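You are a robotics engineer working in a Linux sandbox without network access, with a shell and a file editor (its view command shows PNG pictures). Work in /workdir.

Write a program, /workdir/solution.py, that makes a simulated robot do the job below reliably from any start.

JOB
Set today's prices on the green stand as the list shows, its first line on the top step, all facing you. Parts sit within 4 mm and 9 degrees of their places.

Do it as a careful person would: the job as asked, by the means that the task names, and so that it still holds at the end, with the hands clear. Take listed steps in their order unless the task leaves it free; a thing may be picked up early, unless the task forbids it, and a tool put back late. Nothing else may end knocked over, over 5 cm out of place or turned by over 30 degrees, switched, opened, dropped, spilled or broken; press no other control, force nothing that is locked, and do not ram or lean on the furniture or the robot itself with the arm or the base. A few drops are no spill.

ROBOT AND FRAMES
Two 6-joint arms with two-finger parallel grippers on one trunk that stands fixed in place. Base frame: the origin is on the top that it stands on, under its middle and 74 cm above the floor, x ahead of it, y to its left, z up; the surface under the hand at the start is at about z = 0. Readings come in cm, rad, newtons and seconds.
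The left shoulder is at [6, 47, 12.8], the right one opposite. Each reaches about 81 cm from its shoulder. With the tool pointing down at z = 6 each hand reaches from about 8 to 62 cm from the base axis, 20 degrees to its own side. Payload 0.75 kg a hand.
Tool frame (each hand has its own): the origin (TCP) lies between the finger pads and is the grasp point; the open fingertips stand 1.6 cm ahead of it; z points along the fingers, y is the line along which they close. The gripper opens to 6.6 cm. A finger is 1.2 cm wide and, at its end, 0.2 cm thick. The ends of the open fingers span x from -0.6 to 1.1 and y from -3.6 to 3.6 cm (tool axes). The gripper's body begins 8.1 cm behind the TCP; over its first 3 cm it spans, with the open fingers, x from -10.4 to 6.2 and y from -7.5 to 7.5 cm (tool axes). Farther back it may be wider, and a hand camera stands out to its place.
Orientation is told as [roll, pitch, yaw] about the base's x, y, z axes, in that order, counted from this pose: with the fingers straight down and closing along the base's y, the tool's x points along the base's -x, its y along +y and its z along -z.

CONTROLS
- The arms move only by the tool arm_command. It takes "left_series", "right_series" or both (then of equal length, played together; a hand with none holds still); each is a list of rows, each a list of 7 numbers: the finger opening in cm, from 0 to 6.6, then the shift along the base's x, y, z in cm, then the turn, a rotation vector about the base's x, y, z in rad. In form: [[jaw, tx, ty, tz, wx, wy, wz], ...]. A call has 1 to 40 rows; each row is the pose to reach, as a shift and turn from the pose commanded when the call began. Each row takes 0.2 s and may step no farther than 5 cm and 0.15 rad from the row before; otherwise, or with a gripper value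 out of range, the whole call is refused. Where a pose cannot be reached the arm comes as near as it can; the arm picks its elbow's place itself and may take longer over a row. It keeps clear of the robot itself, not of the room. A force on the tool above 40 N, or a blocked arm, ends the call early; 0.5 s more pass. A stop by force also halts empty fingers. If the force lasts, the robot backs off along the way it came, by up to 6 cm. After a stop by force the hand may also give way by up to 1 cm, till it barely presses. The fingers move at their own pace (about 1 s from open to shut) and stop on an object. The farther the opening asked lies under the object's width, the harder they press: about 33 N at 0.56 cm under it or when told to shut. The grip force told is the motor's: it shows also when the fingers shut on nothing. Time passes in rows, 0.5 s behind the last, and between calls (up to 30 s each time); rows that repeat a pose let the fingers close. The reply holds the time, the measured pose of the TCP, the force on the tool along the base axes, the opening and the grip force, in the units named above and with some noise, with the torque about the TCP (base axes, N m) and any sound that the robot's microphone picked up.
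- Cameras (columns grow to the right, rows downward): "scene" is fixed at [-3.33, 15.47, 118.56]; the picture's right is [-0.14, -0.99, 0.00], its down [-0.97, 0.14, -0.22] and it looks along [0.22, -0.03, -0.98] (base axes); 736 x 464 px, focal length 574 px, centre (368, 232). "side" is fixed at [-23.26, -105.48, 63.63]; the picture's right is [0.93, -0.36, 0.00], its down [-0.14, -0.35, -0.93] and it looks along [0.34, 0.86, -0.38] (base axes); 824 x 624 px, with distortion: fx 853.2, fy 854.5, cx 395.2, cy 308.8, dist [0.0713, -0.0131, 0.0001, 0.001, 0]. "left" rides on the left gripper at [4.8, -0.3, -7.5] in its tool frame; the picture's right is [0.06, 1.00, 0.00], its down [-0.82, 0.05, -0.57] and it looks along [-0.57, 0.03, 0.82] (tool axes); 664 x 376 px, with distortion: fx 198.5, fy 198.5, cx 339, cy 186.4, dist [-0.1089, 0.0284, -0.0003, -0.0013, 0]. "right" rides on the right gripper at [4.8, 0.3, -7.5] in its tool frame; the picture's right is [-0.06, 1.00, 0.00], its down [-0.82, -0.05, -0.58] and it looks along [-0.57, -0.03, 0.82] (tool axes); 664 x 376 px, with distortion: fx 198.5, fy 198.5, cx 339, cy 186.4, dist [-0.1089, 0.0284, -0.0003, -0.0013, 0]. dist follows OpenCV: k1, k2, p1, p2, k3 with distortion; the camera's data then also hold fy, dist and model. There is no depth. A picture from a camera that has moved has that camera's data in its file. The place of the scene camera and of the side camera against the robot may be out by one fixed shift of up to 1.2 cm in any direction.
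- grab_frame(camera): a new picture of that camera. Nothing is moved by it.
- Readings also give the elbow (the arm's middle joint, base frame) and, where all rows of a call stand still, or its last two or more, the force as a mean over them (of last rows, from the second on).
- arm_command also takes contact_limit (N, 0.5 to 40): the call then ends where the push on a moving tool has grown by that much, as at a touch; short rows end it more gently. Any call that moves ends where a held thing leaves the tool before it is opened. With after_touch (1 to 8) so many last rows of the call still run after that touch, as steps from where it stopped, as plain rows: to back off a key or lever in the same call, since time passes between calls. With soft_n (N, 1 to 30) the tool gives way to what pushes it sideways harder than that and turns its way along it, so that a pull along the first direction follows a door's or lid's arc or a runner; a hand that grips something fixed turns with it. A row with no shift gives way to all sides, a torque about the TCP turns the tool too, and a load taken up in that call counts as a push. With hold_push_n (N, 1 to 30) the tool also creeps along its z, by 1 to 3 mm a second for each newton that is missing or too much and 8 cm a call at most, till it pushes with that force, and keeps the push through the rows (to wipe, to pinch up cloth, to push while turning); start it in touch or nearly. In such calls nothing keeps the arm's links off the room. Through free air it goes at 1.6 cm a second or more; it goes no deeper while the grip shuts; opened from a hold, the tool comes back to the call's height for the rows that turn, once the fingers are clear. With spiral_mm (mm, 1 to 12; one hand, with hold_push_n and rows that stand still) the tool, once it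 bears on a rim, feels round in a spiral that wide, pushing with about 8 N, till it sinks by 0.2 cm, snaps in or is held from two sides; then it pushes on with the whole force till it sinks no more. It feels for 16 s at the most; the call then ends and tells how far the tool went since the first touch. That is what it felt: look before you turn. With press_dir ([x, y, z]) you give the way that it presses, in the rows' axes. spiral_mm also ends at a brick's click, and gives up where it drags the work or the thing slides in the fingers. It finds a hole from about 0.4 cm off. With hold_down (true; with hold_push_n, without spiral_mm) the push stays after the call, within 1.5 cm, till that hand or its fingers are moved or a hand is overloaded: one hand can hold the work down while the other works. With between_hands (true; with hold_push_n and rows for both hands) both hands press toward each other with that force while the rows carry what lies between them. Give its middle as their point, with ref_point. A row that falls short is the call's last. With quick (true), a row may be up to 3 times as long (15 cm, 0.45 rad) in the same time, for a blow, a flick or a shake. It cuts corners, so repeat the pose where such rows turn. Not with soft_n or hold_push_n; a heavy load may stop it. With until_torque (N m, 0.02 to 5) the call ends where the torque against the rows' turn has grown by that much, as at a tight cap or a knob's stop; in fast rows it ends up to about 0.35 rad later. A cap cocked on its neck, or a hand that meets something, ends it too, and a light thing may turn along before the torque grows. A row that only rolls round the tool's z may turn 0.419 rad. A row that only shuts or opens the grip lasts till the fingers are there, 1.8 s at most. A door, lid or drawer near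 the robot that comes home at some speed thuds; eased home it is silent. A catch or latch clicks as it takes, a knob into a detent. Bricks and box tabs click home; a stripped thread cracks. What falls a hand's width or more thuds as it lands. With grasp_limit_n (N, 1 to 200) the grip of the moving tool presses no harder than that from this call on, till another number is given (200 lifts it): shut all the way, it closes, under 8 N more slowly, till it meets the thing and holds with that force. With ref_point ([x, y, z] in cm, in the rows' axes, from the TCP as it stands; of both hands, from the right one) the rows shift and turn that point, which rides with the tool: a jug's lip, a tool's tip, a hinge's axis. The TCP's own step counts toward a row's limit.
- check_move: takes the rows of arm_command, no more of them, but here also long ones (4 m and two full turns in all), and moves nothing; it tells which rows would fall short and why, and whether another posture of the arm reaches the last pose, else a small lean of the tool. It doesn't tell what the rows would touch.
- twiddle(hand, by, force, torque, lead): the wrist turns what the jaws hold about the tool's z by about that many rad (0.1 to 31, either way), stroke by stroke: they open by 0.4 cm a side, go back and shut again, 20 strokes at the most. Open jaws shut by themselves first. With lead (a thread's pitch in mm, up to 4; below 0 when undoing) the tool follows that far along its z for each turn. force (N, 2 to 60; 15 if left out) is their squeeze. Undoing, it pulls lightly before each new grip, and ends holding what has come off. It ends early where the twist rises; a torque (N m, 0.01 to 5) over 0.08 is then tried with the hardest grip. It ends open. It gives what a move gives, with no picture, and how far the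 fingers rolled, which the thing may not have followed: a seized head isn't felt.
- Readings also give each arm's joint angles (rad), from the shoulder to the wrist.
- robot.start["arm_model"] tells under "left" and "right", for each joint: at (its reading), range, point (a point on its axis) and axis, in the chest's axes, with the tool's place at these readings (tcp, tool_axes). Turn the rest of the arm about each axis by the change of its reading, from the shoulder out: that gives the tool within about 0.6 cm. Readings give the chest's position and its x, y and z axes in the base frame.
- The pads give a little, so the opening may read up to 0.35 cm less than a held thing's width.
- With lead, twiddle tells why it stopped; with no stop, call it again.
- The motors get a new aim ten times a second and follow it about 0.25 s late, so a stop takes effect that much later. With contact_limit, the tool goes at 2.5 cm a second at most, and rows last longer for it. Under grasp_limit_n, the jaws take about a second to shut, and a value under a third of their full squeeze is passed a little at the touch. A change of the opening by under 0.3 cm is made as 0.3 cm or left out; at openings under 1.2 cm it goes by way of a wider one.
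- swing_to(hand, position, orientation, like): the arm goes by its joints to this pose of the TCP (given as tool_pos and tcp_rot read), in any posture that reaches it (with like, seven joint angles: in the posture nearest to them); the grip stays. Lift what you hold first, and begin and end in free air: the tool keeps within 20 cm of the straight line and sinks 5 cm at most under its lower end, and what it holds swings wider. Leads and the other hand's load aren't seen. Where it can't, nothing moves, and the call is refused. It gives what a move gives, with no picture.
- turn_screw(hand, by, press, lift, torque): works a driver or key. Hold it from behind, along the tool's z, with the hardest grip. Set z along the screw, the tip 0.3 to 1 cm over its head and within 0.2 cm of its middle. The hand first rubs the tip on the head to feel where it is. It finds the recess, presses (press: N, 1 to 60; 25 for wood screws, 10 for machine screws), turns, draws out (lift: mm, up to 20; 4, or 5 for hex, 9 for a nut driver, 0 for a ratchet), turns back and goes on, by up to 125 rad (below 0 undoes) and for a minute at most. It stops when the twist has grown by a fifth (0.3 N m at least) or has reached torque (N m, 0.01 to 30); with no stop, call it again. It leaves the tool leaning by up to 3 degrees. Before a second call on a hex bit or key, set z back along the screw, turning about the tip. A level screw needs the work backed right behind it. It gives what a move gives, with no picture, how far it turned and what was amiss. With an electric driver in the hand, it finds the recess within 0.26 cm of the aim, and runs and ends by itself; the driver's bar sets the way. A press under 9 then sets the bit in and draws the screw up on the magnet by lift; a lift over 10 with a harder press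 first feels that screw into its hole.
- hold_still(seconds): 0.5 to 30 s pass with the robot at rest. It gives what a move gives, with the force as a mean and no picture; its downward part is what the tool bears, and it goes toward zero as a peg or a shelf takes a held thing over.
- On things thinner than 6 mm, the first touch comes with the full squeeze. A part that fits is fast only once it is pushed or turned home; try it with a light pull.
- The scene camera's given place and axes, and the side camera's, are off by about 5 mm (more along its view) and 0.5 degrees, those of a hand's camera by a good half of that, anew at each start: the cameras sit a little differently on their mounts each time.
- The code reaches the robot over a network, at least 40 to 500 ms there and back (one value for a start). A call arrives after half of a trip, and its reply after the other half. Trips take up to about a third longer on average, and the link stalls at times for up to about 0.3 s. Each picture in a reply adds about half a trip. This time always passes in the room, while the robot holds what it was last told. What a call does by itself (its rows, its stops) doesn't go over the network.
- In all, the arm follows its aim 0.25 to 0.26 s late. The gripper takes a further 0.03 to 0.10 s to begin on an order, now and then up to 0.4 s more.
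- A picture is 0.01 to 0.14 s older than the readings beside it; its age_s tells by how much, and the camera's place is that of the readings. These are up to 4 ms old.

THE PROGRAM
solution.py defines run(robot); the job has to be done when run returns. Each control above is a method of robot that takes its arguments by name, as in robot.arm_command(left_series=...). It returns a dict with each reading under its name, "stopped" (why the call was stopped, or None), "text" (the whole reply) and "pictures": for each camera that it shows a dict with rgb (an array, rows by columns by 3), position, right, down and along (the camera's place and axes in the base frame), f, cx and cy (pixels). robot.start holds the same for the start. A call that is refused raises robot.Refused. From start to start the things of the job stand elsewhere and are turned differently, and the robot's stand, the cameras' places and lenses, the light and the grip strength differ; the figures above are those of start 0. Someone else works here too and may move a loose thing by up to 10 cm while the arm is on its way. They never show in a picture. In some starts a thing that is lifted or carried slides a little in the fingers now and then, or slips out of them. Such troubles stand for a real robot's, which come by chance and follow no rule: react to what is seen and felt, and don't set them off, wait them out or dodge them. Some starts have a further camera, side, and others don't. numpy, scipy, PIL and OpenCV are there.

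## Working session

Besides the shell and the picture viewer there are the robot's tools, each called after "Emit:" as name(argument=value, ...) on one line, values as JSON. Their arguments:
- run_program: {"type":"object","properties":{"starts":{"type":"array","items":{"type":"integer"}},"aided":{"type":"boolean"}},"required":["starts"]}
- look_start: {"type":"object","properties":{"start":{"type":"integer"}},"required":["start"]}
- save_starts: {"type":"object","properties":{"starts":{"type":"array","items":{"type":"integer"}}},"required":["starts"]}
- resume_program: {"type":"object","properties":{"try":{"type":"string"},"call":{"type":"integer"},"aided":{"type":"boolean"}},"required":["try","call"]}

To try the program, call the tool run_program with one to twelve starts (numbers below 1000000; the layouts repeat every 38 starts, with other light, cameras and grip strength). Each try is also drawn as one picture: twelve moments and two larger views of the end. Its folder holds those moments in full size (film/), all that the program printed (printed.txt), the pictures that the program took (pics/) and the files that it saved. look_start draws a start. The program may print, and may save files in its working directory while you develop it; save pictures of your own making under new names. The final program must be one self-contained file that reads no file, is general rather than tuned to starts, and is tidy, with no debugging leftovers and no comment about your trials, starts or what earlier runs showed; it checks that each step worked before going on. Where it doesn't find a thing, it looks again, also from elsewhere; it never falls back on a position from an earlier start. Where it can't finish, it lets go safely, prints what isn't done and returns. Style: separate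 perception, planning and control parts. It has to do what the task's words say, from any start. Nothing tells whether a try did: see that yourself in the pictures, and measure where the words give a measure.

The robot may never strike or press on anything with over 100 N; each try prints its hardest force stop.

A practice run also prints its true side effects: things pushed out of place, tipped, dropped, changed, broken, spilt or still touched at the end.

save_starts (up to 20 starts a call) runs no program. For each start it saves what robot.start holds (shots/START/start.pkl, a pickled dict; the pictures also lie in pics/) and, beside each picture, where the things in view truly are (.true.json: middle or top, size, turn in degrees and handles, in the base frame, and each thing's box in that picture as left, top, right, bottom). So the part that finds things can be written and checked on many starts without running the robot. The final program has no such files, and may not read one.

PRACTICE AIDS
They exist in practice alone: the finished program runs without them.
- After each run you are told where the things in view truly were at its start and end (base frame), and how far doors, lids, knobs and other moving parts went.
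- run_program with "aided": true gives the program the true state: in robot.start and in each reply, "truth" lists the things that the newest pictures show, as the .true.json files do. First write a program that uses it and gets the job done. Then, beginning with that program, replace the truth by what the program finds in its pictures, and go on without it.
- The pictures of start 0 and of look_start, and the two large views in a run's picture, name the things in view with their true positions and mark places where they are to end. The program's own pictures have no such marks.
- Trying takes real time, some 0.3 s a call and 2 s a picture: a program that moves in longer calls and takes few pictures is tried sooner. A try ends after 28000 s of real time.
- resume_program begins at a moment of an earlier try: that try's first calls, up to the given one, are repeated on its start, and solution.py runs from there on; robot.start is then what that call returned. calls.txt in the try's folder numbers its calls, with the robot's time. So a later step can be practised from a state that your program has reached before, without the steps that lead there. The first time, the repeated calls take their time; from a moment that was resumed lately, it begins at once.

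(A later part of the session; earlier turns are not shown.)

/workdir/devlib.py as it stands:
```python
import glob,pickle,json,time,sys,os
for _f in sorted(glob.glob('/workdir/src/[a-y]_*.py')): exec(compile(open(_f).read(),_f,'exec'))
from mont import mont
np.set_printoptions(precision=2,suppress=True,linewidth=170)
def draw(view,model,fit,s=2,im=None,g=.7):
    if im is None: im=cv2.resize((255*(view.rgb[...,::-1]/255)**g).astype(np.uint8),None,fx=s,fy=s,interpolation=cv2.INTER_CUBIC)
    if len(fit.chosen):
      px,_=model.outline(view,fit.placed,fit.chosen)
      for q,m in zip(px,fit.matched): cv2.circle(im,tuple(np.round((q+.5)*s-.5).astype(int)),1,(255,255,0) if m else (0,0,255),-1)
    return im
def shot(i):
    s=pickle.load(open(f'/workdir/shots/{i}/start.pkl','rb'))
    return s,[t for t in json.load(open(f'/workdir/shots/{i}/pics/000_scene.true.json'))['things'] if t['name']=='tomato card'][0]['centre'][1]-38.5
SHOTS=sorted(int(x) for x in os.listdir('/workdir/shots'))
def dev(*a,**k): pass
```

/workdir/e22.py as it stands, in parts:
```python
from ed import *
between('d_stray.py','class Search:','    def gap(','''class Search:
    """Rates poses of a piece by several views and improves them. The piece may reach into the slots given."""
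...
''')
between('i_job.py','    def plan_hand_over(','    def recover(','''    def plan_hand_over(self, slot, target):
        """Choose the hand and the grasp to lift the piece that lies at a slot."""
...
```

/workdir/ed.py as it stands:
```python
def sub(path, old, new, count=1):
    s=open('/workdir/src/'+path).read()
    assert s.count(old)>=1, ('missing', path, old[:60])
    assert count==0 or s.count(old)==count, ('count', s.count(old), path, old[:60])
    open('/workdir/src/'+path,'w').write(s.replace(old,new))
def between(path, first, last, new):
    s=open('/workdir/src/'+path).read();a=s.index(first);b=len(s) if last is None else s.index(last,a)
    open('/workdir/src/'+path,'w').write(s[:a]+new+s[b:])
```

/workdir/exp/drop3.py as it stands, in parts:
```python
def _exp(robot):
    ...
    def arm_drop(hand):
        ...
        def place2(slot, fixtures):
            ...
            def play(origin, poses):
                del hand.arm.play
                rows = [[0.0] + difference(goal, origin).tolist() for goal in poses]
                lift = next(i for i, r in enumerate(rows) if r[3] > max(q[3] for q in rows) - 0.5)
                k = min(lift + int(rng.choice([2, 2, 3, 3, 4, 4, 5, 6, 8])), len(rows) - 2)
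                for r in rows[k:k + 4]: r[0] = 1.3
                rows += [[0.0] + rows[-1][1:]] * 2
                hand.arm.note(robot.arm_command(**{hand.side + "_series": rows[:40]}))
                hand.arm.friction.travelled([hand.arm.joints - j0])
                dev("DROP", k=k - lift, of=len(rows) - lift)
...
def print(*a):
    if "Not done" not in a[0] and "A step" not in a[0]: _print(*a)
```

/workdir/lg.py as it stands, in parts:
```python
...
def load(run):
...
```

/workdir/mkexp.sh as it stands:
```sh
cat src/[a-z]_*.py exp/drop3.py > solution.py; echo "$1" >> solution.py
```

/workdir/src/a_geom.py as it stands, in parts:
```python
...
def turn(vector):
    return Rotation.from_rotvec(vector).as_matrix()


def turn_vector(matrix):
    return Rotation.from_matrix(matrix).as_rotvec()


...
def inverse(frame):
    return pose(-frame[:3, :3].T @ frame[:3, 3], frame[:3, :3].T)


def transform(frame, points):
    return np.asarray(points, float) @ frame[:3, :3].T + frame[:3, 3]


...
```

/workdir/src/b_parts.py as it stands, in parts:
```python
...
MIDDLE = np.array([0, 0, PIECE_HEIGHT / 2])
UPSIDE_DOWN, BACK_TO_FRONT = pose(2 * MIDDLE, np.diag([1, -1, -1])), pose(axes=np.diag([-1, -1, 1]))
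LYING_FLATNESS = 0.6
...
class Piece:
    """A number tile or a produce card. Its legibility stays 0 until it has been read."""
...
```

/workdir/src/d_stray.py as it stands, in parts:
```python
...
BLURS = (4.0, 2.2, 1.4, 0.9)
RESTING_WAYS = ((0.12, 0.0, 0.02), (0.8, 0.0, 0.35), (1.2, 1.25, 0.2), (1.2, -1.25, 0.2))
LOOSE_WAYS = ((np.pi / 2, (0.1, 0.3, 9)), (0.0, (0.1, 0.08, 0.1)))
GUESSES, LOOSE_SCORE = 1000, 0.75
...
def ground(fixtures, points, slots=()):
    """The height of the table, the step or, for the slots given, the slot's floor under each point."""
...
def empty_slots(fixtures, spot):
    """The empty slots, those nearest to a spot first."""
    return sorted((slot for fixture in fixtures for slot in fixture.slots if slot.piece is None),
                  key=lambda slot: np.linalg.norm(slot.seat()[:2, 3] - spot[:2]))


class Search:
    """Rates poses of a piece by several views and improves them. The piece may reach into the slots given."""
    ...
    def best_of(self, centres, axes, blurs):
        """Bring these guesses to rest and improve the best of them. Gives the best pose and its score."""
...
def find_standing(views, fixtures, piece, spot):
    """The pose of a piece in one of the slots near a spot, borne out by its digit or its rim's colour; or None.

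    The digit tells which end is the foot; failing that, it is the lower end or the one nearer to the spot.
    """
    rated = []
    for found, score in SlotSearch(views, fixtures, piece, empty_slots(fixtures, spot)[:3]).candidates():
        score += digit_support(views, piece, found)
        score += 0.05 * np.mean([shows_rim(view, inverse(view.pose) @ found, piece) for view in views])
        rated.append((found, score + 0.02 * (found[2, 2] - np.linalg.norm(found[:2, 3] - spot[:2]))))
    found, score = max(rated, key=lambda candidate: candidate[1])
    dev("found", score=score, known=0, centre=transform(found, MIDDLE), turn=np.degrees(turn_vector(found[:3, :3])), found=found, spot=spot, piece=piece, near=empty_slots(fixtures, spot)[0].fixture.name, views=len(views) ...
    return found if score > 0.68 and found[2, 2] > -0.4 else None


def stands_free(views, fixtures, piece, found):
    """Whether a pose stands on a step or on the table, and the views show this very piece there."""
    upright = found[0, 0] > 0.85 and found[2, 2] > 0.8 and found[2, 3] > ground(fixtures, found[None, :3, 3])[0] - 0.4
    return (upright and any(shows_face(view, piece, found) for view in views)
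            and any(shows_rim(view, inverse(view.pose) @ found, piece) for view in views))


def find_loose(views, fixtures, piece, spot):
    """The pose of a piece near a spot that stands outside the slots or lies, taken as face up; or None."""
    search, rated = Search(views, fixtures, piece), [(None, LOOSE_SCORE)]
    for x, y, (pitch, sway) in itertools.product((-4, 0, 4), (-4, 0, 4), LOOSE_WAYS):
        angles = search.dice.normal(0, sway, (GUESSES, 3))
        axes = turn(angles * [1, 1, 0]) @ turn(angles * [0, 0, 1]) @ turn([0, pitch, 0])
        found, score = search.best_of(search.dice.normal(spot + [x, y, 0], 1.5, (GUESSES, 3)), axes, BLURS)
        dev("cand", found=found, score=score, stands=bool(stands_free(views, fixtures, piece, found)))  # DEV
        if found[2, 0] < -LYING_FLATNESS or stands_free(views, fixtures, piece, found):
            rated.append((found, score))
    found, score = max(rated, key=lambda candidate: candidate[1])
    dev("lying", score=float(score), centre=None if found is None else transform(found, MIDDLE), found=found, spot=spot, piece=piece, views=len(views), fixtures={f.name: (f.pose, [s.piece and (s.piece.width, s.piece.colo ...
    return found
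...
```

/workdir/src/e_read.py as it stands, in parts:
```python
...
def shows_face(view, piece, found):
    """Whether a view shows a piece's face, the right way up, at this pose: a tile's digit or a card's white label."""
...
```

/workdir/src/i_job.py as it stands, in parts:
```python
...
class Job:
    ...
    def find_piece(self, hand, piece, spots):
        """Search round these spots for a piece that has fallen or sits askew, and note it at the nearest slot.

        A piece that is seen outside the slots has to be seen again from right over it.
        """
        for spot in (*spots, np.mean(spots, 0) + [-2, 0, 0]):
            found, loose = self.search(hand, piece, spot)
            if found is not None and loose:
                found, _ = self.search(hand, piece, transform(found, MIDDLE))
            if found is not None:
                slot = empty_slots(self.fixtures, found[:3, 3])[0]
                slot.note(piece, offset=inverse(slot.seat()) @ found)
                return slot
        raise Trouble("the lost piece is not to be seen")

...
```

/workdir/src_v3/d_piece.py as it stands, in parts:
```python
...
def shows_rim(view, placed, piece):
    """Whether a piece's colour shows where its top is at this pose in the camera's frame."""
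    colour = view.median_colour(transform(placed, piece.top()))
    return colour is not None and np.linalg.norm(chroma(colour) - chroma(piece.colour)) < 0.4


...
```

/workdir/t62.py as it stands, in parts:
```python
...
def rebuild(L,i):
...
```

View /workdir/v/a.png

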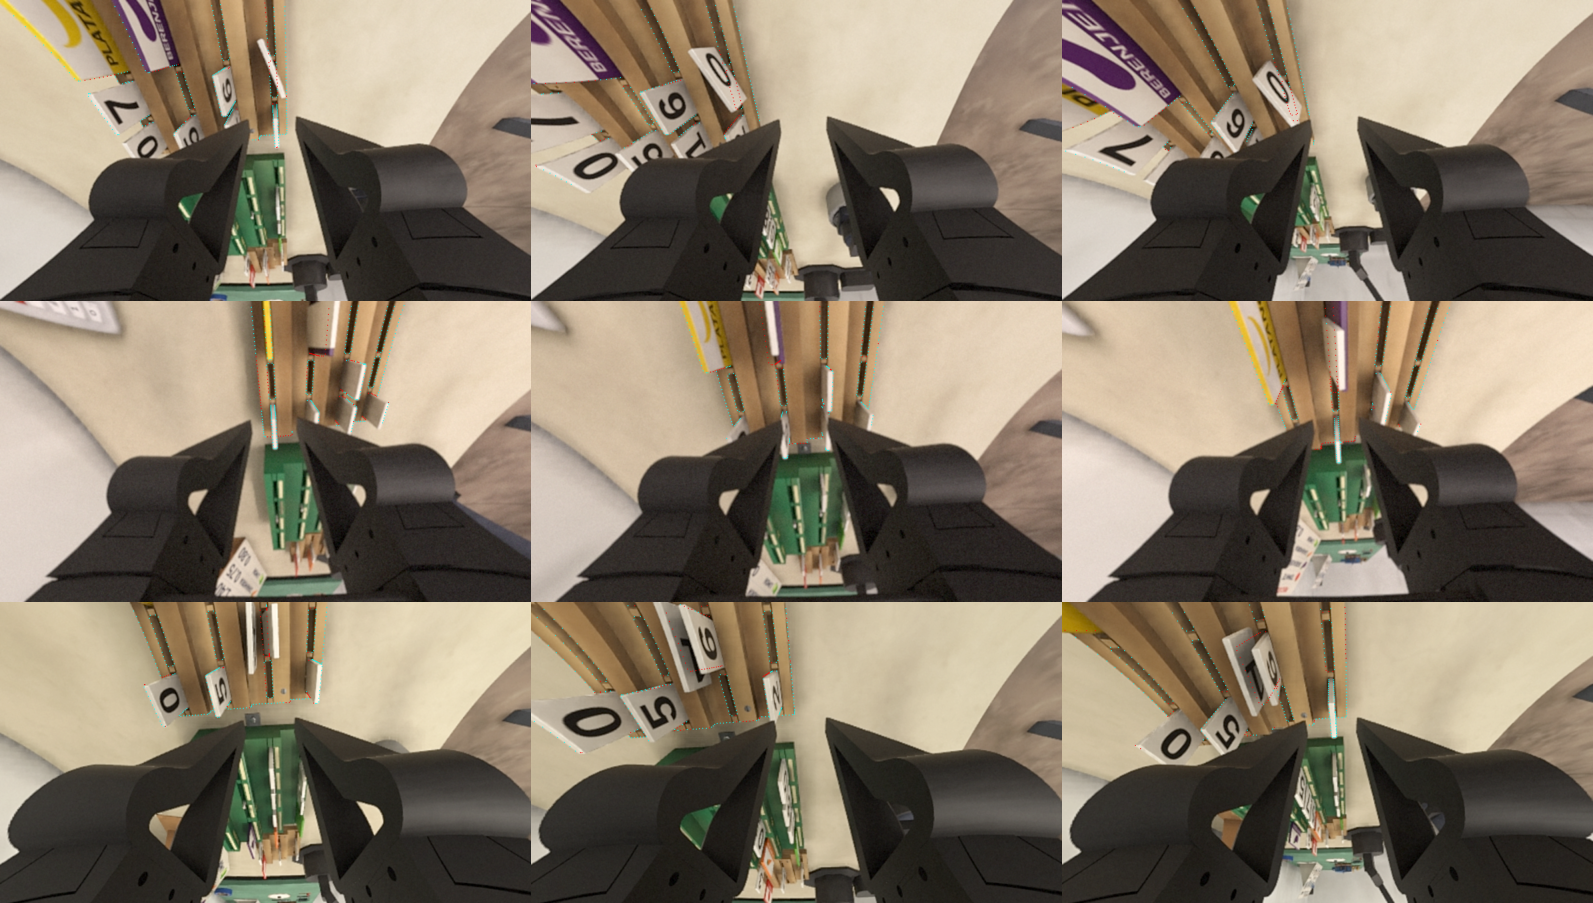

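```bash
cd /workdir && sed -n 1,135p src/e_read.py && cat src/b_parts.py
```

```text
# =============================================================================
# Perception: reading the list, the tiles and the cards
# =============================================================================

FONT = """
..+###+.. ..+##+... ..+###+.. ..+###+.. ....+##+. .#######. ..+####.. +#######+ ..#####.. ..+###+..
.+#####+. .+####... .###+###. .#######. ....###+. .#######. .+######. +#######+ .###+###. .###+##+.
.##+.+##. +#+###... .##+..##+ +##...##. ...+###+. .##...... .##+..#+. ......##. +##...##+ +##..+##.
+##...##+ ...+##... .++...##+ ......##+ ..+#++#+. .##...... .##...... .....##+. .##...##+ +##...##+
+##...##+ ...+##... .....+##. .....+##. ..##.+#+. +##+##+.. +##.+++.. ....+##.. .##+.+##. +##...##+
+##...##+ ...+##... .....##+. ...+###.. .+#+.+#+. +#######. +#######. ....##+.. ..#####.. +##+.+##+
+##...##+ ...+##... ....##+.. ...+###+. +#+..+#+. .++..+##+ +##+.+##+ ...+##... .###+###. .#######+
+##...##+ ...+##... ..+##+... ......##+ ##+..###. ......### +##...##+ ...##+... +##...##+ ..+++.##+
+##...##+ ...+##... ..##+.... .++...##+ ######### ......##+ +##...##+ ..+##.... +##...##+ ......##.
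.##+.+##. ...+##... .###..... +##...##+ +++++###+ +##...##+ .##+..##+ ..+##.... +##...##+ .+#..+##.
.+#####+. .++###++. +###++++. .#######. .....+##. .#######. .+##+###. ..###.... .#######. .######+.
..+###+.. +#######+ +#######+ ..+####.. .....+#+. ..####+.. ..+###+.. ..##+.... ..+####.. ..####+..
"""
GLYPHS = [cv2.resize(np.pad(np.float32([[".+#".index(mark) for mark in row] for row in glyph]), 1), None, fx=2, fy=2)
          for glyph in zip(*(line.split() for line in FONT.strip().splitlines()))]
GLYPH_GRID = np.stack(np.meshgrid(np.arange(-13.5, 14), np.arange(-16.5, 17)), -1) / 24
DIGIT_HEIGHT, DIGIT_MIDDLE, DIGIT_ADVANCE = 3.38, 3.8, 0.785
LEGIBLE, WELL_READ, CLEAR_LEAD = 0.78, 0.86, 0.04


def darkness(rgb, stroke):
    """How much darker than its ground each pixel is, for marks thinner than stroke pixels."""
    grey = rgb.mean(2) + 2
    return 1 - grey / cv2.blur(cv2.morphologyEx(grey, cv2.MORPH_CLOSE, np.ones((stroke, stroke))), (3, 3))


def read_digit(patch):
    """The digit in a patch sampled on GLYPH_GRID and how well it matches (0 when in doubt)."""
    scores = np.array([cv2.matchTemplate(patch, glyph, cv2.TM_CCOEFF_NORMED).max() for glyph in GLYPHS])
    second, best = np.argsort(scores)[-2:]
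    sure = scores[best] > max(LEGIBLE, scores[second] + CLEAR_LEAD)
    return int(best), float(scores[best]) * sure


def hue(colour):
    return float(cv2.cvtColor(np.float32([[colour]]), cv2.COLOR_RGB2HSV)[0, 0, 0])


def hue_gap(first, second):
    """How far apart two colours are on a wheel with one step each to red, orange, yellow, green and violet."""
    first, second = np.interp([hue(first), hue(second)], [0, 24, 50, 100, 290, 360], range(6))
    return abs((first - second + 2.5) % 5 - 2.5)


class Line:
    """One line of the list: its three digits, its picture's colour and where it lies in the view."""

    def __init__(self, digits, score, origin, axes):
        self.digits, self.score, self.origin, self.axes = digits, score, origin, axes
        self.colour = None


def price_shapes(marked):
    """Groups of three blobs that are spaced like the digits of 0.00 round a point."""
    _, labels, stats, centres = cv2.connectedComponentsWithStats(marked.astype(np.uint8), connectivity=4)
    areas, sizes = stats[:, 4], stats[:, 2:4].max(1)
    for point in np.flatnonzero((areas >= 2) & (areas < 150) & (sizes ** 2 <= 2.5 * areas)):
        apart = np.linalg.norm(centres - centres[point], axis=1)
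        near = np.flatnonzero((areas > max(3 * areas[point], 20)) & (sizes < 90) & (apart < 2.5 * sizes))
        for trio in itertools.permutations(near[np.argsort(apart[near])[:6]], 3):
            first, second, third, dot = centres[[*trio, point]] @ [1, 1j]
            if (abs((second - first) / (third - first) - 0.6) < 0.13
                    and abs((dot - first) / (third - first) - (0.3 + 0.19j)) < 0.15):
                yield [np.argwhere(labels == label)[:, ::-1] for label in trio]


def read_price(view, ink, blobs):
    """The line whose price these blobs spell, or None."""
    centres = np.array([blob.mean(0) for blob in blobs])
    for _ in range(3):
        along = unit(centres[2] - centres[0])
        frame = np.array([along, [-along[1], along[0]]])
        spans = np.array([[(blob @ frame.T).min(0), (blob @ frame.T).max(0)] for blob in blobs])
        centres = spans.mean(1) @ frame
    height = np.median(spans[:, 1, 1] - spans[:, 0, 1]) + 0.6
    right = (centres[2] - centres[0]) / (2.5 * DIGIT_ADVANCE)
    lines = []
    for slant in np.linspace(-0.6, 0.6, 11):
        axes = np.array([right, height * (frame[1] + slant * frame[0])])
        corners = centres[:, None] + np.array([[-0.4, -0.55], [0.4, -0.55], [-0.4, 0.55], [0.4, 0.55]]) @ axes
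        readings = (read_digit(view.colours(centre + GLYPH_GRID @ axes, ink)) for centre in centres)
        legible = list(itertools.takewhile(lambda reading: reading[1] > 0, readings))
        if len(legible) == 3 and view.shows(corners, 0).all():
            digits, scores = zip(*legible)
            lines.append(Line(digits, sum(scores), centres[0], axes))
    return max(lines, key=lambda line: line.score, default=None)


def read_icon(view, line):
    """The colour of the first picture to the left of a line's price, against white paper; or None."""
    grid = np.stack(np.meshgrid(np.arange(0, -13, -0.05), np.arange(-0.9, 0.91, 0.05)), -1)
    strip = view.colours(line.origin + grid @ line.axes) * view.shows(line.origin + grid @ line.axes, 0)[..., None]
    paper = np.percentile(strip[:, :30].reshape(-1, 3), 80, axis=0)
    vivid = np.linalg.norm(chroma(strip) - chroma(paper), axis=2)
    coloured = (vivid > 0.55).astype(np.uint8)
    dot, disc = (cv2.getStructuringElement(cv2.MORPH_ELLIPSE, (size, size)) for size in (5, 7))
    patches = cv2.morphologyEx(cv2.morphologyEx(coloured, cv2.MORPH_OPEN, dot), cv2.MORPH_CLOSE, disc, iterations=2)
    _, labels, stats, centres = cv2.connectedComponentsWithStats(patches)
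    for label in 1 + np.argsort(centres[1:, 0]):
        blob = (labels == label).astype(np.uint8)
        if stats[label, 4] < 35 or abs(centres[label, 1] - len(strip) / 2) > 12:
            continue
        around = (cv2.dilate(blob, disc, iterations=2) > cv2.dilate(coloured, disc))
        if around.any() and np.mean(strip[around].mean(1) > 0.5 * paper.mean()) > 0.8:
            richest = (blob > 0) & (vivid >= np.median(vivid[blob > 0]))
            return np.median(strip[richest], axis=0) * np.array(PAPER) / paper
        return None


def read_lines(view):
    """The lines of the price list that a view shows, from first to last."""
    view = view.straightened()
    ink = darkness(view.rgb, 15)
    found = [read_price(view, ink, blobs) for level in (0.3, 0.45, 0.6) for blobs in price_shapes(ink > level)]
    lines = []
    for line in sorted(filter(None, found), key=lambda line: -line.score):
        if all(np.linalg.norm(line.origin - other.origin) > np.linalg.norm(other.axes[1]) for other in lines):
            line.colour = read_icon(view, line)
            lines.append(line)
    dev("list", lines=str([(l.digits, round(float(l.score) / 3, 2), None if l.colour is None else round(hue(l.colour))) for l in lines]))  # DEV
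    return sorted(lines, key=lambda line: line.origin @ lines[0].axes[1])


def read_lists(views):
    """Whole readings of the list, as the views give them. A picture that one view lacks may come from another."""
    lines, colours = [], {}
    for seen in map(read_lines, views):
        colours.update({line.digits: line.colour for line in seen if line.colour is not None})

# =============================================================================
# The parts: sizes and rough colours of the pieces, the stand and the racks
#
# A fixture's frame has x from its front to its back and z up. A piece's frame sits in the middle
# of its foot, with y along its width and z up; its face looks along -x.
# =============================================================================

TABLE = np.array([170.0, 155.0, 120.0])
GREEN = ((25, 80, 42), (20, 64, 34))
WOOD = ((125, 88, 48), (100, 68, 38))
CREAM = (200, 190, 140)
WHITE = (215, 208, 200)
PAPER = (215, 205, 185)

TILE_WIDTH, CARD_WIDTH, PIECE_HEIGHT, PIECE_THICKNESS = 4.0, 8.0, 6.0, 0.5
MIDDLE = np.array([0, 0, PIECE_HEIGHT / 2])
UPSIDE_DOWN, BACK_TO_FRONT = pose(2 * MIDDLE, np.diag([1, -1, -1])), pose(axes=np.diag([-1, -1, 1]))
LYING_FLATNESS = 0.6
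SLOT_GAP, SLOT_END_PLAY = 0.87, 0.2
ROW_PITCH = 5.2
STEPS = 4


class Piece:
    """A number tile or a produce card. Its legibility stays 0 until it has been read."""

    def __init__(self, width, colour=WHITE, digit=None, legibility=0.0):
        self.width, self.colour = width, np.array(colour, float)
        self.digit, self.legibility = digit, legibility
        self.low = np.array([-PIECE_THICKNESS / 2, -width / 2, 0])
        self.high = np.array([PIECE_THICKNESS / 2, width / 2, PIECE_HEIGHT])

    def box(self, foot=(0, 0, 0), trust=1.0):
        return self.low + foot, self.high + foot, self.colour, 0.68 * self.colour, trust

    def corners(self):
        return np.array(list(itertools.product(*zip(self.low, self.high))))

    def top(self):
        return np.linspace([0, -0.4 * self.width, PIECE_HEIGHT], [0, 0.4 * self.width, PIECE_HEIGHT], 20)


class Slot:
    """A pocket that holds one piece upright.

    offset is the piece's pose against its seat, and trust tells how far its edges may serve as landmarks.
    """

    def __init__(self, fixture, row, column, mouth, width, depth):
        self.fixture, self.row, self.column = fixture, row, column
        self.mouth, self.width, self.depth = np.array(mouth, float), width, depth
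        self.floor = self.mouth - [0, 0, depth]
        self.note(None)

    def note(self, piece, trust=0.0, offset=np.eye(4)):
        self.piece, self.trust, self.offset = piece, trust, offset

    def __str__(self):
        return f"slot {self.column + 1} of step {self.row + 1} of the {self.fixture.name}"

    def seat(self):
        """The pose, in the base frame, of a piece that sits here."""
        return self.fixture.pose @ pose(self.floor)

    def is_seated(self):
        away = difference(self.offset @ pose(MIDDLE), pose(MIDDLE))
        return self.piece is not None and np.all(np.abs(away) < [0.4, 0.25, 0.25, 0.06, 0.15, 0.1])

    def has_lying_piece(self):
        return self.offset[2, 0] < -LYING_FLATNESS

    def opening(self):
        half = np.array([SLOT_GAP / 2, self.width / 2 + SLOT_END_PLAY, 0.005])
        shade = 0.22 * np.array(self.fixture.colour)
        return self.mouth - half, self.mouth + half, shade, shade, 0.5


class Fixture:
    """The stand or a rack. Its region is the range of the base's y in which it is looked for."""

    def __init__(self, name, colour, region):
        self.name, self.colour, self.region = name, colour, region
        self.steps, self.marks, self.slots = [], [], []
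        self.pose = None

    def model(self, spacing=0.4):
        contents = [slot.piece.box(slot.floor, slot.trust) if slot.piece else slot.opening() for slot in self.slots]
        return Model(self.steps + self.marks + contents, spacing)


def make_stand():
    """Four steps, each with a card slot and three tile slots behind cream strips, and a fixed decimal point."""
    stand = Fixture("green stand", GREEN[0], (-55, 55))
    columns = ((8.5, CARD_WIDTH), (0.5, TILE_WIDTH), (-5.1, TILE_WIDTH), (-10.3, TILE_WIDTH))
    for row in range(STEPS):
        front, top = ROW_PITCH * row - 9.4, 2.0 + 2.2 * row
        stand.steps.append(([front, -14, 0], [min(front + ROW_PITCH, 9.4), 14, top], *GREEN, 1))
        stand.marks.append(([front + 1.35, -2.7, top], [front + 1.85, -1.9, top + 1.2], WHITE, WHITE, 0))
        for column, (y, width) in enumerate(columns):
            half = width / 2 + 0.09
            stand.marks.append(([front + 0.38, y - half, top], [front + 0.92, y + half, top + 0.03], CREAM, CREAM, 1))
            stand.slots.append(Slot(stand, row, column, [front + 1.6, y, top], width, 1.6))
    return stand


def make_rack(side):
    """Wooden steps, each with two tile slots and, at the outer end, a card slot; taken as full until read."""
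    rows, outward = (3, 1) if side == "left" else (4, -1)
    rack = Fixture(side + " rack", WOOD[0], sorted((0, 55 * outward)))
    columns = ((-7, TILE_WIDTH), (-2, TILE_WIDTH), (5, CARD_WIDTH))
    for row in range(rows):
        x, top = ROW_PITCH * (row - (rows - 1) / 2), 1.5 + 1.2 * row
        front, back = x - (2.7 if row else 1.6), x + (2.5 if row < rows - 1 else 1.6)
        rack.steps.append(([front, -10, 0], [back, 10, top], *WOOD, 1))
        for column, (y, width) in enumerate(columns):
            slot = Slot(rack, row, column, [x, outward * y, top], width, 1.2)
            slot.note(Piece(width), trust=float(width == TILE_WIDTH))
            rack.slots.append(slot)
    return rack
```

```bash
cd /workdir && cat t85.py t98.py t62.py
```

```text
"""replay drop sets: t85.py PART"""
from t62 import *
import devlib
LOG=[];devlib.dev=lambda k,**d:LOG.append((k,d))
part=int(sys.argv[1]);out={};n=0
for d in sorted(glob.glob('runs/030*')):
    r=os.path.basename(d);L=load(r);T0=[t for t in L[0][1]['reply']['truth'] if 'centre' in t]
    sh=[t for t in T0 if t['name']=='tomato card'][0]['centre'][1]-38.5
    allseats=np.array([t['centre'] for t in T0]+[[16.2+5.2*r_,y+sh,3.4+2.2*r_] for r_ in range(4) for y in (13.5,5.5,-.1,-5.3)]);old=[]
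    for i,(k,e) in enumerate(L):
        if k!='dropped': continue
        n+=1;odd=[]
        for kk,x in L[e['first']:i]:
            if kk=='grab_frame':
                for t in x['reply']['truth']:
                    if 'centre' in t and ('tile' in t['name'] or 'card' in t['name']) and np.linalg.norm(allseats-t['centre'],axis=1).min()>.6 and all(np.linalg.norm(np.subtract(t['centre'],o))>.6 for o in old): odd.append(t);old.append(t['centre'])
        if n%2!=part: continue
        t=odd[0] if odd else None
        for j in [j for j in range(e['first'],i) if L[j][0]=='set']:
            s=L[j][1]
            if s['views']<2: continue
            fx,views=rebuild(L,j);p=s['piece'];piece=Piece(p['width'],p['colour'],p['digit'])
            rack=fx[1 if s['side']=='left' else 2];seats=np.array([transform(q.seat(),MIDDLE) for q in rack.slots])
            ds=[seats[np.argmin(np.linalg.norm(seats-u['centre'],axis=1))]-u['centre'] for u in T0 if 'centre' in u]
            off=np.median([x for x in ds if np.linalg.norm(x)<2.6],0)
            LOG.clear();find_loose(views,fx,piece,s['spot']);f=LOG[-1][1]
            out[n,j]=dict(run=r,score=f['score'],found=f['found'],true=t and np.array(t['centre'])+off,spot=s['spot'],t=t,old=np.array(old)+off if old else None,cands=[x for kk,x in LOG if kk=='cand'])
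pickle.dump(out,open(f'lo{part}.pkl','wb'))
from t62 import *
def ld(t): return {**pickle.load(open(f'{t}0.pkl','rb')),**pickle.load(open(f'{t}1.pkl','rb'))}
a,b=ld('lo'),ld('st')
last=None
for (n,j),x in sorted(a.items()):
    if n!=last: print('\n',n,x['t'] and (x['t']['name'][-4:],x['t']['tilt']),end=': ');last=n
    d=lambda f:'-' if x['old'] is None else '%.1f'%np.linalg.norm(transform(f,MIDDLE)-x['old'],axis=1).min()
    u=max([c for c in x['cands'] if c['stands']],key=lambda c:c['score'],default=None)
    print('S' if b[n,j]['score']>.68 else '', '' if x['found'] is None else '%s%.2f(%s)'%('L' if x['found'][2,0]<-.6 else 'U',x['score'],d(x['found'])),'u%.2f(%s)'%(u['score'],d(u['found'])) if u and u['score']>.6 else '',end='|')
"""replay 'found' entries: t62.py RUN idx"""
from lg import *
def rebuild(L,i):
    e=L[i][1]
    fx=[make_stand(),make_rack('left'),make_rack('right')]
    for f in fx:
        f.pose,sl=e['fixtures'][f.name]
        for s,p in zip(f.slots,sl):
            s.note(None) if not p else s.note(Piece(p[0],p[1]),p[2])
    looks=[j for j in range(i) if L[j][0]=='look'][-e['views']:]
    return fx,[mkview(L[j][1]) for j in looks]
def mkview(l):
    v=getview(l);v.pose=l['tool']@l['mount']
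    for sign,hull in itertools.product((-1,1),FINGER_HULLS):
        v.hide(transform(inverse(l['mount']),finger_points(hull,max(l['opening'],.5),sign)),2)
    return v
def outline(im,v,P,piece,col,s=3):
    c=transform(inverse(v.pose)@P,piece.corners())
    for a,b in ((0,1),(1,3),(3,2),(2,0),(5,7),(1,5),(3,7)):
        px=v.project(np.linspace(c[a],c[b],12))
        cv2.polylines(im,[np.int32((px+.5)*s)],False,col,1)
if __name__=='__main__':
    L=load(sys.argv[1]);i=int(sys.argv[2]);e=L[i][1]
    fx,views=rebuild(L,i);p=e['piece'];piece=Piece(p['width'],p['colour'],p['digit'])
    slots=empty_slots(fx,e['spot'])[:3];print([str(s) for s in slots],e['spot'])
    for found,score in Search(views,fx,piece,slots).candidates():
        print('%.2f %.1f'%(score,digit_support(views,piece,found)),transform(found,MIDDLE),np.degrees(turn_vector(found[:3,:3])))
    ims=[]
    for v in views:
        im=cv2.resize(np.uint8(v.rgb[...,::-1]),None,fx=3,fy=3,interpolation=cv2.INTER_CUBIC)
        seat=empty_slots(fx,e['found'][:3,3])[0].seat()
        outline(im,v,seat,piece,(255,255,0));outline(im,v,e['found'],piece,(0,0,255))
        c=np.int32(3*v.project(transform(inverse(v.pose)@seat,MIDDLE[None]))[0])
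        im=cv2.copyMakeBorder(im,220,220,220,220,0);ims.append(im[c[1]:c[1]+440,c[0]+30:c[0]+410])
    cv2.imwrite('v/a.png',np.hstack(ims))
```

```bash
cd /workdir && cmp solution.py final_v3.py && echo "solution is v3" ; sed -n 135,209p src/e_read.py; cat ed.py; cat devlib.py | head -30
```

```text
solution is v3
        colours.update({line.digits: line.colour for line in seen if line.colour is not None})
        lines = seen if len(seen) == STEPS else lines
        for line in lines:
            if line.colour is None and sum(other.digits == line.digits for other in lines) == 1:
                line.colour = colours.get(line.digits)
        if lines and all(line.colour is not None for line in lines):
            yield lines


def read_tile(view, placed):
    """The digit on a tile at this pose in the camera's frame, and how well it matches."""
    across, down = np.moveaxis(GLYPH_GRID * DIGIT_HEIGHT, -1, 0)
    face = np.stack([np.full_like(across, -PIECE_THICKNESS / 2), -across, DIGIT_MIDDLE - down], -1)
    pixels = view.project(transform(placed, face))
    facing = -unit(inverse(placed)[:3, 3] - [0, 0, DIGIT_MIDDLE])[0]
    if facing < 0.17 or view.shows(pixels, 0).mean() < 0.93:
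        return None, 0.0
    return read_digit(darkness(view.colours(pixels), 11))


def tile_sits(view, slot, tile):
    """Whether a view from the front shows a tile's digit upright and where it is when the tile is seated."""
    digit, legibility = read_tile(view, inverse(view.pose) @ slot.seat())
    dev("sits", digit=digit, wanted=tile.digit, legibility=legibility)  # DEV
    return digit == tile.digit and legibility > WELL_READ


def shows_face(view, piece, found):
    """Whether a view shows a piece's face, the right way up, at this pose: a tile's digit or a card's white label."""
    placed = inverse(view.pose) @ found
    if piece.width == TILE_WIDTH:
        digit, legibility = read_tile(view, placed)
        dev("face", digit=digit, legibility=legibility)  # DEV
        return digit == piece.digit and legibility > 0
    patch = np.array([(-PIECE_THICKNESS / 2, y, z) for y in (-3.1, -2.6, 2.6, 3.1) for z in np.linspace(-0.6, 0.6, 5)])
    label, band = (view.median_colour(transform(placed, patch + [0, 0, z])) for z in (4.6, 1.2))
    if label is None or band is None or inverse(placed)[0, 3] > 0:
        return False
    label, band = np.linalg.norm(chroma([label, band]) - chroma(piece.colour), axis=1)
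    dev("face", label=float(label), band=float(band))  # DEV
    return label > band + 0.3


def bare_colour(view, fixture):
    """The colour that the tops of a fixture's steps have in a view."""
    placed = inverse(view.pose) @ fixture.pose
    spots = np.array([slot.mouth + [x, y, 0] for slot in fixture.slots for x in (-1.1, 1.1) for y in (-1.5, 0, 1.5)])
    eye = inverse(placed)[:3, 3]
    in_sight = fixture.model().cast(eye, unit(spots - eye))[0] > np.linalg.norm(spots - eye, axis=1) - 0.1
    return view.median_colour(transform(placed, spots[in_sight]))


def read_card(view, slot):
    """Note a card by its rim's colour, as seen from above. A slot is empty if its dark mouth and bare wood show."""
    placed, top = inverse(view.pose) @ slot.seat(), Piece(CARD_WIDTH).top()
    eye = inverse(placed)[:3, 3] - [0, 0, PIECE_HEIGHT]
    rim, mouth = (view.median_colour(transform(placed, top - [0, 0, drop])) for drop in (0, PIECE_HEIGHT - slot.depth))
    wood = bare_colour(view, slot.fixture)
    if any(colour is None for colour in (rim, mouth, wood)) or abs(eye[0]) > 0.5 * eye[2]:
        return
    unlike_rack = np.linalg.norm(chroma(rim) - np.linspace(chroma(WHITE), chroma(wood), 10), axis=1).min()
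    dev("rim", colour=rim, apart=float(unlike_rack), mouth=float(mouth.sum() / wood.sum()), row=slot.row, name=slot.fixture.name)  # DEV
    empty = unlike_rack < 0.25 and mouth.sum() < 0.95 * wood.sum()
    slot.note(None if empty else Piece(CARD_WIDTH, rim, legibility=1.0), trust=1.0)


def read_slot(view, slot):
    """Note what a view shows in a rack's slot, unless that was read better before."""
    known = slot.piece.legibility if slot.piece else 0.0
    if slot.width == TILE_WIDTH:
        digit, legibility = read_tile(view, inverse(view.pose) @ slot.seat())
        if legibility > known:
            slot.piece = Piece(TILE_WIDTH, digit=digit, legibility=legibility)
    elif not known:
        read_card(view, slot)
def sub(path, old, new, count=1):
    s=open('/workdir/src/'+path).read()
    assert s.count(old)>=1, ('missing', path, old[:60])
    assert count==0 or s.count(old)==count, ('count', s.count(old), path, old[:60])
    open('/workdir/src/'+path,'w').write(s.replace(old,new))
def between(path, first, last, new):
    s=open('/workdir/src/'+path).read();a=s.index(first);b=len(s) if last is None else s.index(last,a)
    open('/workdir/src/'+path,'w').write(s[:a]+new+s[b:])
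import glob,pickle,json,time,sys,os
for _f in sorted(glob.glob('/workdir/src/[a-y]_*.py')): exec(compile(open(_f).read(),_f,'exec'))
from mont import mont
np.set_printoptions(precision=2,suppress=True,linewidth=170)
def draw(view,model,fit,s=2,im=None,g=.7):
    if im is None: im=cv2.resize((255*(view.rgb[...,::-1]/255)**g).astype(np.uint8),None,fx=s,fy=s,interpolation=cv2.INTER_CUBIC)
    if len(fit.chosen):
      px,_=model.outline(view,fit.placed,fit.chosen)
      for q,m in zip(px,fit.matched): cv2.circle(im,tuple(np.round((q+.5)*s-.5).astype(int)),1,(255,255,0) if m else (0,0,255),-1)
    return im
def shot(i):
    s=pickle.load(open(f'/workdir/shots/{i}/start.pkl','rb'))
    return s,[t for t in json.load(open(f'/workdir/shots/{i}/pics/000_scene.true.json'))['things'] if t['name']=='tomato card'][0]['centre'][1]-38.5
SHOTS=sorted(int(x) for x in os.listdir('/workdir/shots'))
def dev(*a,**k): pass
```

```bash
cd /workdir && rm -rf src_bak5 && cp -r src src_bak5 && cp lo0.pkl lp0.pkl && cp lo1.pkl lp1.pkl && cat > e23.py <<'EOF'
from ed import *
sub('d_stray.py','''LOOSE_WAYS = ((np.pi / 2, (0.1, 0.3, 9)), (0.0, (0.1, 0.08, 0.1)))''',
'''LOOSE_WAYS = ((0.0, np.pi / 2, (0.1, 0.3, 9)), (0.0, 0.0, (0.1, 0.08, 0.15)), (np.pi / 2, 0.0, (0.1, 0.08, 0.15)))''')
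between('d_stray.py','def stands_free','    found, score = max(rated, key=lambda candidate: candidate[1])\n    dev("lying"','''def stands_free(views, fixtures, piece, found):
    """Whether a pose stands on its foot or a side outside the slots, and the views show this very piece there."""
    on_edge = found[0, 0] > 0.85 and found[2, 2] > -0.3 and found[2, 3] > ground(fixtures, found[None, :3, 3])[0] - 0.4
    return (on_edge and any(shows_face(view, piece, found) for view in views)
            and any(shows_rim(view, inverse(view.pose) @ found, piece) for view in views))


def find_loose(views, fixtures, piece, spot):
    """The pose of a piece near a spot that stands outside the slots or lies, taken as face up; or None."""
    search, rated = Search(views, fixtures, piece), [(None, LOOSE_SCORE)]
    for x, y, (roll, pitch, sway) in itertools.product((-4, 0, 4), (-4, 0, 4), LOOSE_WAYS):
        angles = search.dice.normal(0, sway, (GUESSES, 3))
        axes = turn(angles * [1, 1, 0]) @ turn(angles * [0, 0, 1]) @ turn([roll, pitch, 0])
        found, score = search.best_of(search.dice.normal(spot + [x, y, 0], 1.5, (GUESSES, 3)), axes, BLURS)
        for either in (found, found @ UPSIDE_DOWN):
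            dev("cand", found=either, score=score, stands=bool(stands_free(views, fixtures, piece, either)))  # DEV
            if either[2, 0] < -LYING_FLATNESS or stands_free(views, fixtures, piece, either):
                rated.append((either, score))
''')
sub('i_job.py','''                found, _ = self.search(hand, piece, transform(found, MIDDLE))
            if found is not None:
                slot = empty_slots(self.fixtures, found[:3, 3])[0]
''','''                found, loose = self.search(hand, piece, transform(found, MIDDLE))
            if found is not None:
                slot = min(empty_slots(self.fixtures, found[:3, 3]), key=lambda at: loose and at.width != piece.width)
''')
EOF
python e23.py && cat > t100.py <<'EOF'
"""replay the last n 'lying' entries: t100.py RUN n"""
from t62 import *
import devlib
LOG=[];devlib.dev=lambda k,**d:LOG.append((k,d))
for r in sys.argv[2:]:
    L=load(r)
    for i in [j for j,(k,e) in enumerate(L) if k=='lying'][-int(sys.argv[1]):]:
        e=L[i][1];fx,views=rebuild(L,i);p=e['piece'];piece=Piece(p['width'],p['colour'],p['digit'])
        LOG.clear();t=time.time();f=find_loose(views,fx,piece,e['spot'])
        print(r,i,'spot',e['spot'].round(1),'%.0fs'%(time.time()-t),'->',None if f is None else (transform(f,MIDDLE).round(1),np.degrees(turn_vector(f[:3,:3])).round()))
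        for c in sorted([x for k,x in LOG if k=='cand'],key=lambda c:-c['score'])[:4]:
            if c['score']>.62: print('    %.2f'%c['score'],c['stands'],transform(c['found'],MIDDLE).round(1),np.degrees(turn_vector(c['found'][:3,:3])).round())
EOF
python t100.py 2 033_start6 033_start7 033_start8 033_start23
```

```text
033_start6 602 spot [ 17.5 -21.7   0.3] 8s -> (array([ 17.5, -23.4,   3.5]), array([89., 16., 16.]))
    0.85 True [ 17.5 -23.4   3.5] [89. 16. 16.]
    0.85 False [ 17.5 -23.4   3.5] [-89. -16.  16.]
    0.84 True [ 17.5 -23.4   3.5] [89. 16. 16.]
    0.84 False [ 17.5 -23.4   3.5] [-89. -16.  16.]
033_start6 706 spot [ 15.8 -13.4   6. ] 8s -> None
    0.73 False [ 22.1 -16.8   5.4] [-0. -8. -1.]
    0.73 False [ 22.1 -16.8   5.4] [179.  -1.  13.]
    0.71 False [ 22.1 -16.8   5.5] [-1. -8. -1.]
    0.71 False [ 22.1 -16.8   5.5] [179.  -1.  13.]
033_start7 1204 spot [ 30.2 -21.9   3.9] 8s -> None
    0.74 False [ 24.7 -27.6   6.7] [ 0. -6. -0.]
    0.74 False [ 24.7 -27.6   6.7] [-180.    1.  -10.]
    0.70 False [ 33.1 -25.5   1.9] [88. -5.  2.]
    0.70 False [ 33.1 -25.5   1.9] [-91.  -2.  -5.]
033_start7 1308 spot [ 23.3 -11.2   9.7] 8s -> None
    0.81 False [15.2 -4.3  4.4] [86. -1.  0.]
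    0.81 False [15.2 -4.3  4.4] [-94.  -0.  -1.]
    0.77 False [ 24.9 -17.7   6. ] [88.  1. -4.]
    0.77 False [ 24.9 -17.7   6. ] [-92.   4.   1.]
033_start8 2217 spot [ 20.1 -16.2   1.5] 8s -> (array([ 21.5, -20.6,   4.7]), array([-90.,   3.,  -4.]))
    0.89 False [ 21.5 -20.6   4.7] [90. -4. -3.]
    0.89 True [ 21.5 -20.6   4.7] [-90.   3.  -4.]
    0.88 False [ 21.5 -20.6   4.6] [89. -4. -4.]
    0.88 True [ 21.5 -20.6   4.6] [-91.   4.  -4.]
033_start8 2321 spot [21.  -5.2  8.5] 8s -> None
    0.83 False [15.4  1.5  4.1] [87.  0.  1.]
    0.83 False [15.4  1.5  4.1] [-93.  -1.   0.]
    0.79 False [20.3 -3.   6.4] [89.  1. -2.]
    0.79 False [20.3 -3.   6.4] [-91.   2.   1.]
033_start23 676 spot [ 32.  -16.4   3.9] 8s -> None
    0.79 False [ 35.  -20.9   2.6] [73. -8.  4.]
    0.79 False [ 35.  -20.9   2.6] [-106.   -5.   -8.]
    0.77 False [ 35.1 -19.    1.8] [91. -6.  4.]
    0.77 False [ 35.1 -19.    1.8] [-89.  -4.  -6.]
033_start23 780 spot [25.  -5.7  9.5] 8s -> None
    0.85 False [16.8  0.9  4.3] [88. -4.  3.]
    0.85 False [16.8  0.9  4.3] [-92.  -3.  -4.]
    0.85 False [ 26.5 -12.3   6. ] [89. -2.  1.]
    0.85 False [ 26.5 -12.3   6. ] [-91.  -1.  -2.]
```

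```bash
cd /workdir && (nohup python t85.py 0 > o1.txt 2>&1 &) ; cd /workdir && (nohup python t85.py 1 > o2.txt 2>&1 &) ; cd /workdir && sed -i 's/                rows += \[\[0.0\] + rows\[-1\]\[1:\]\] \* 2/                rows = rows[:k + 4]; rows += [[0.0] + rows[-1][1:]] * 4/' exp/drop3.py && grep -n "rows\[:k" exp/drop3.py && sh mkexp.sh "FIRST, ONLY, UPS = [0,1,2], None, 4" && nproc
```

```text
19:                rows = rows[:k + 4]; rows += [[0.0] + rows[-1][1:]] * 4
2
```

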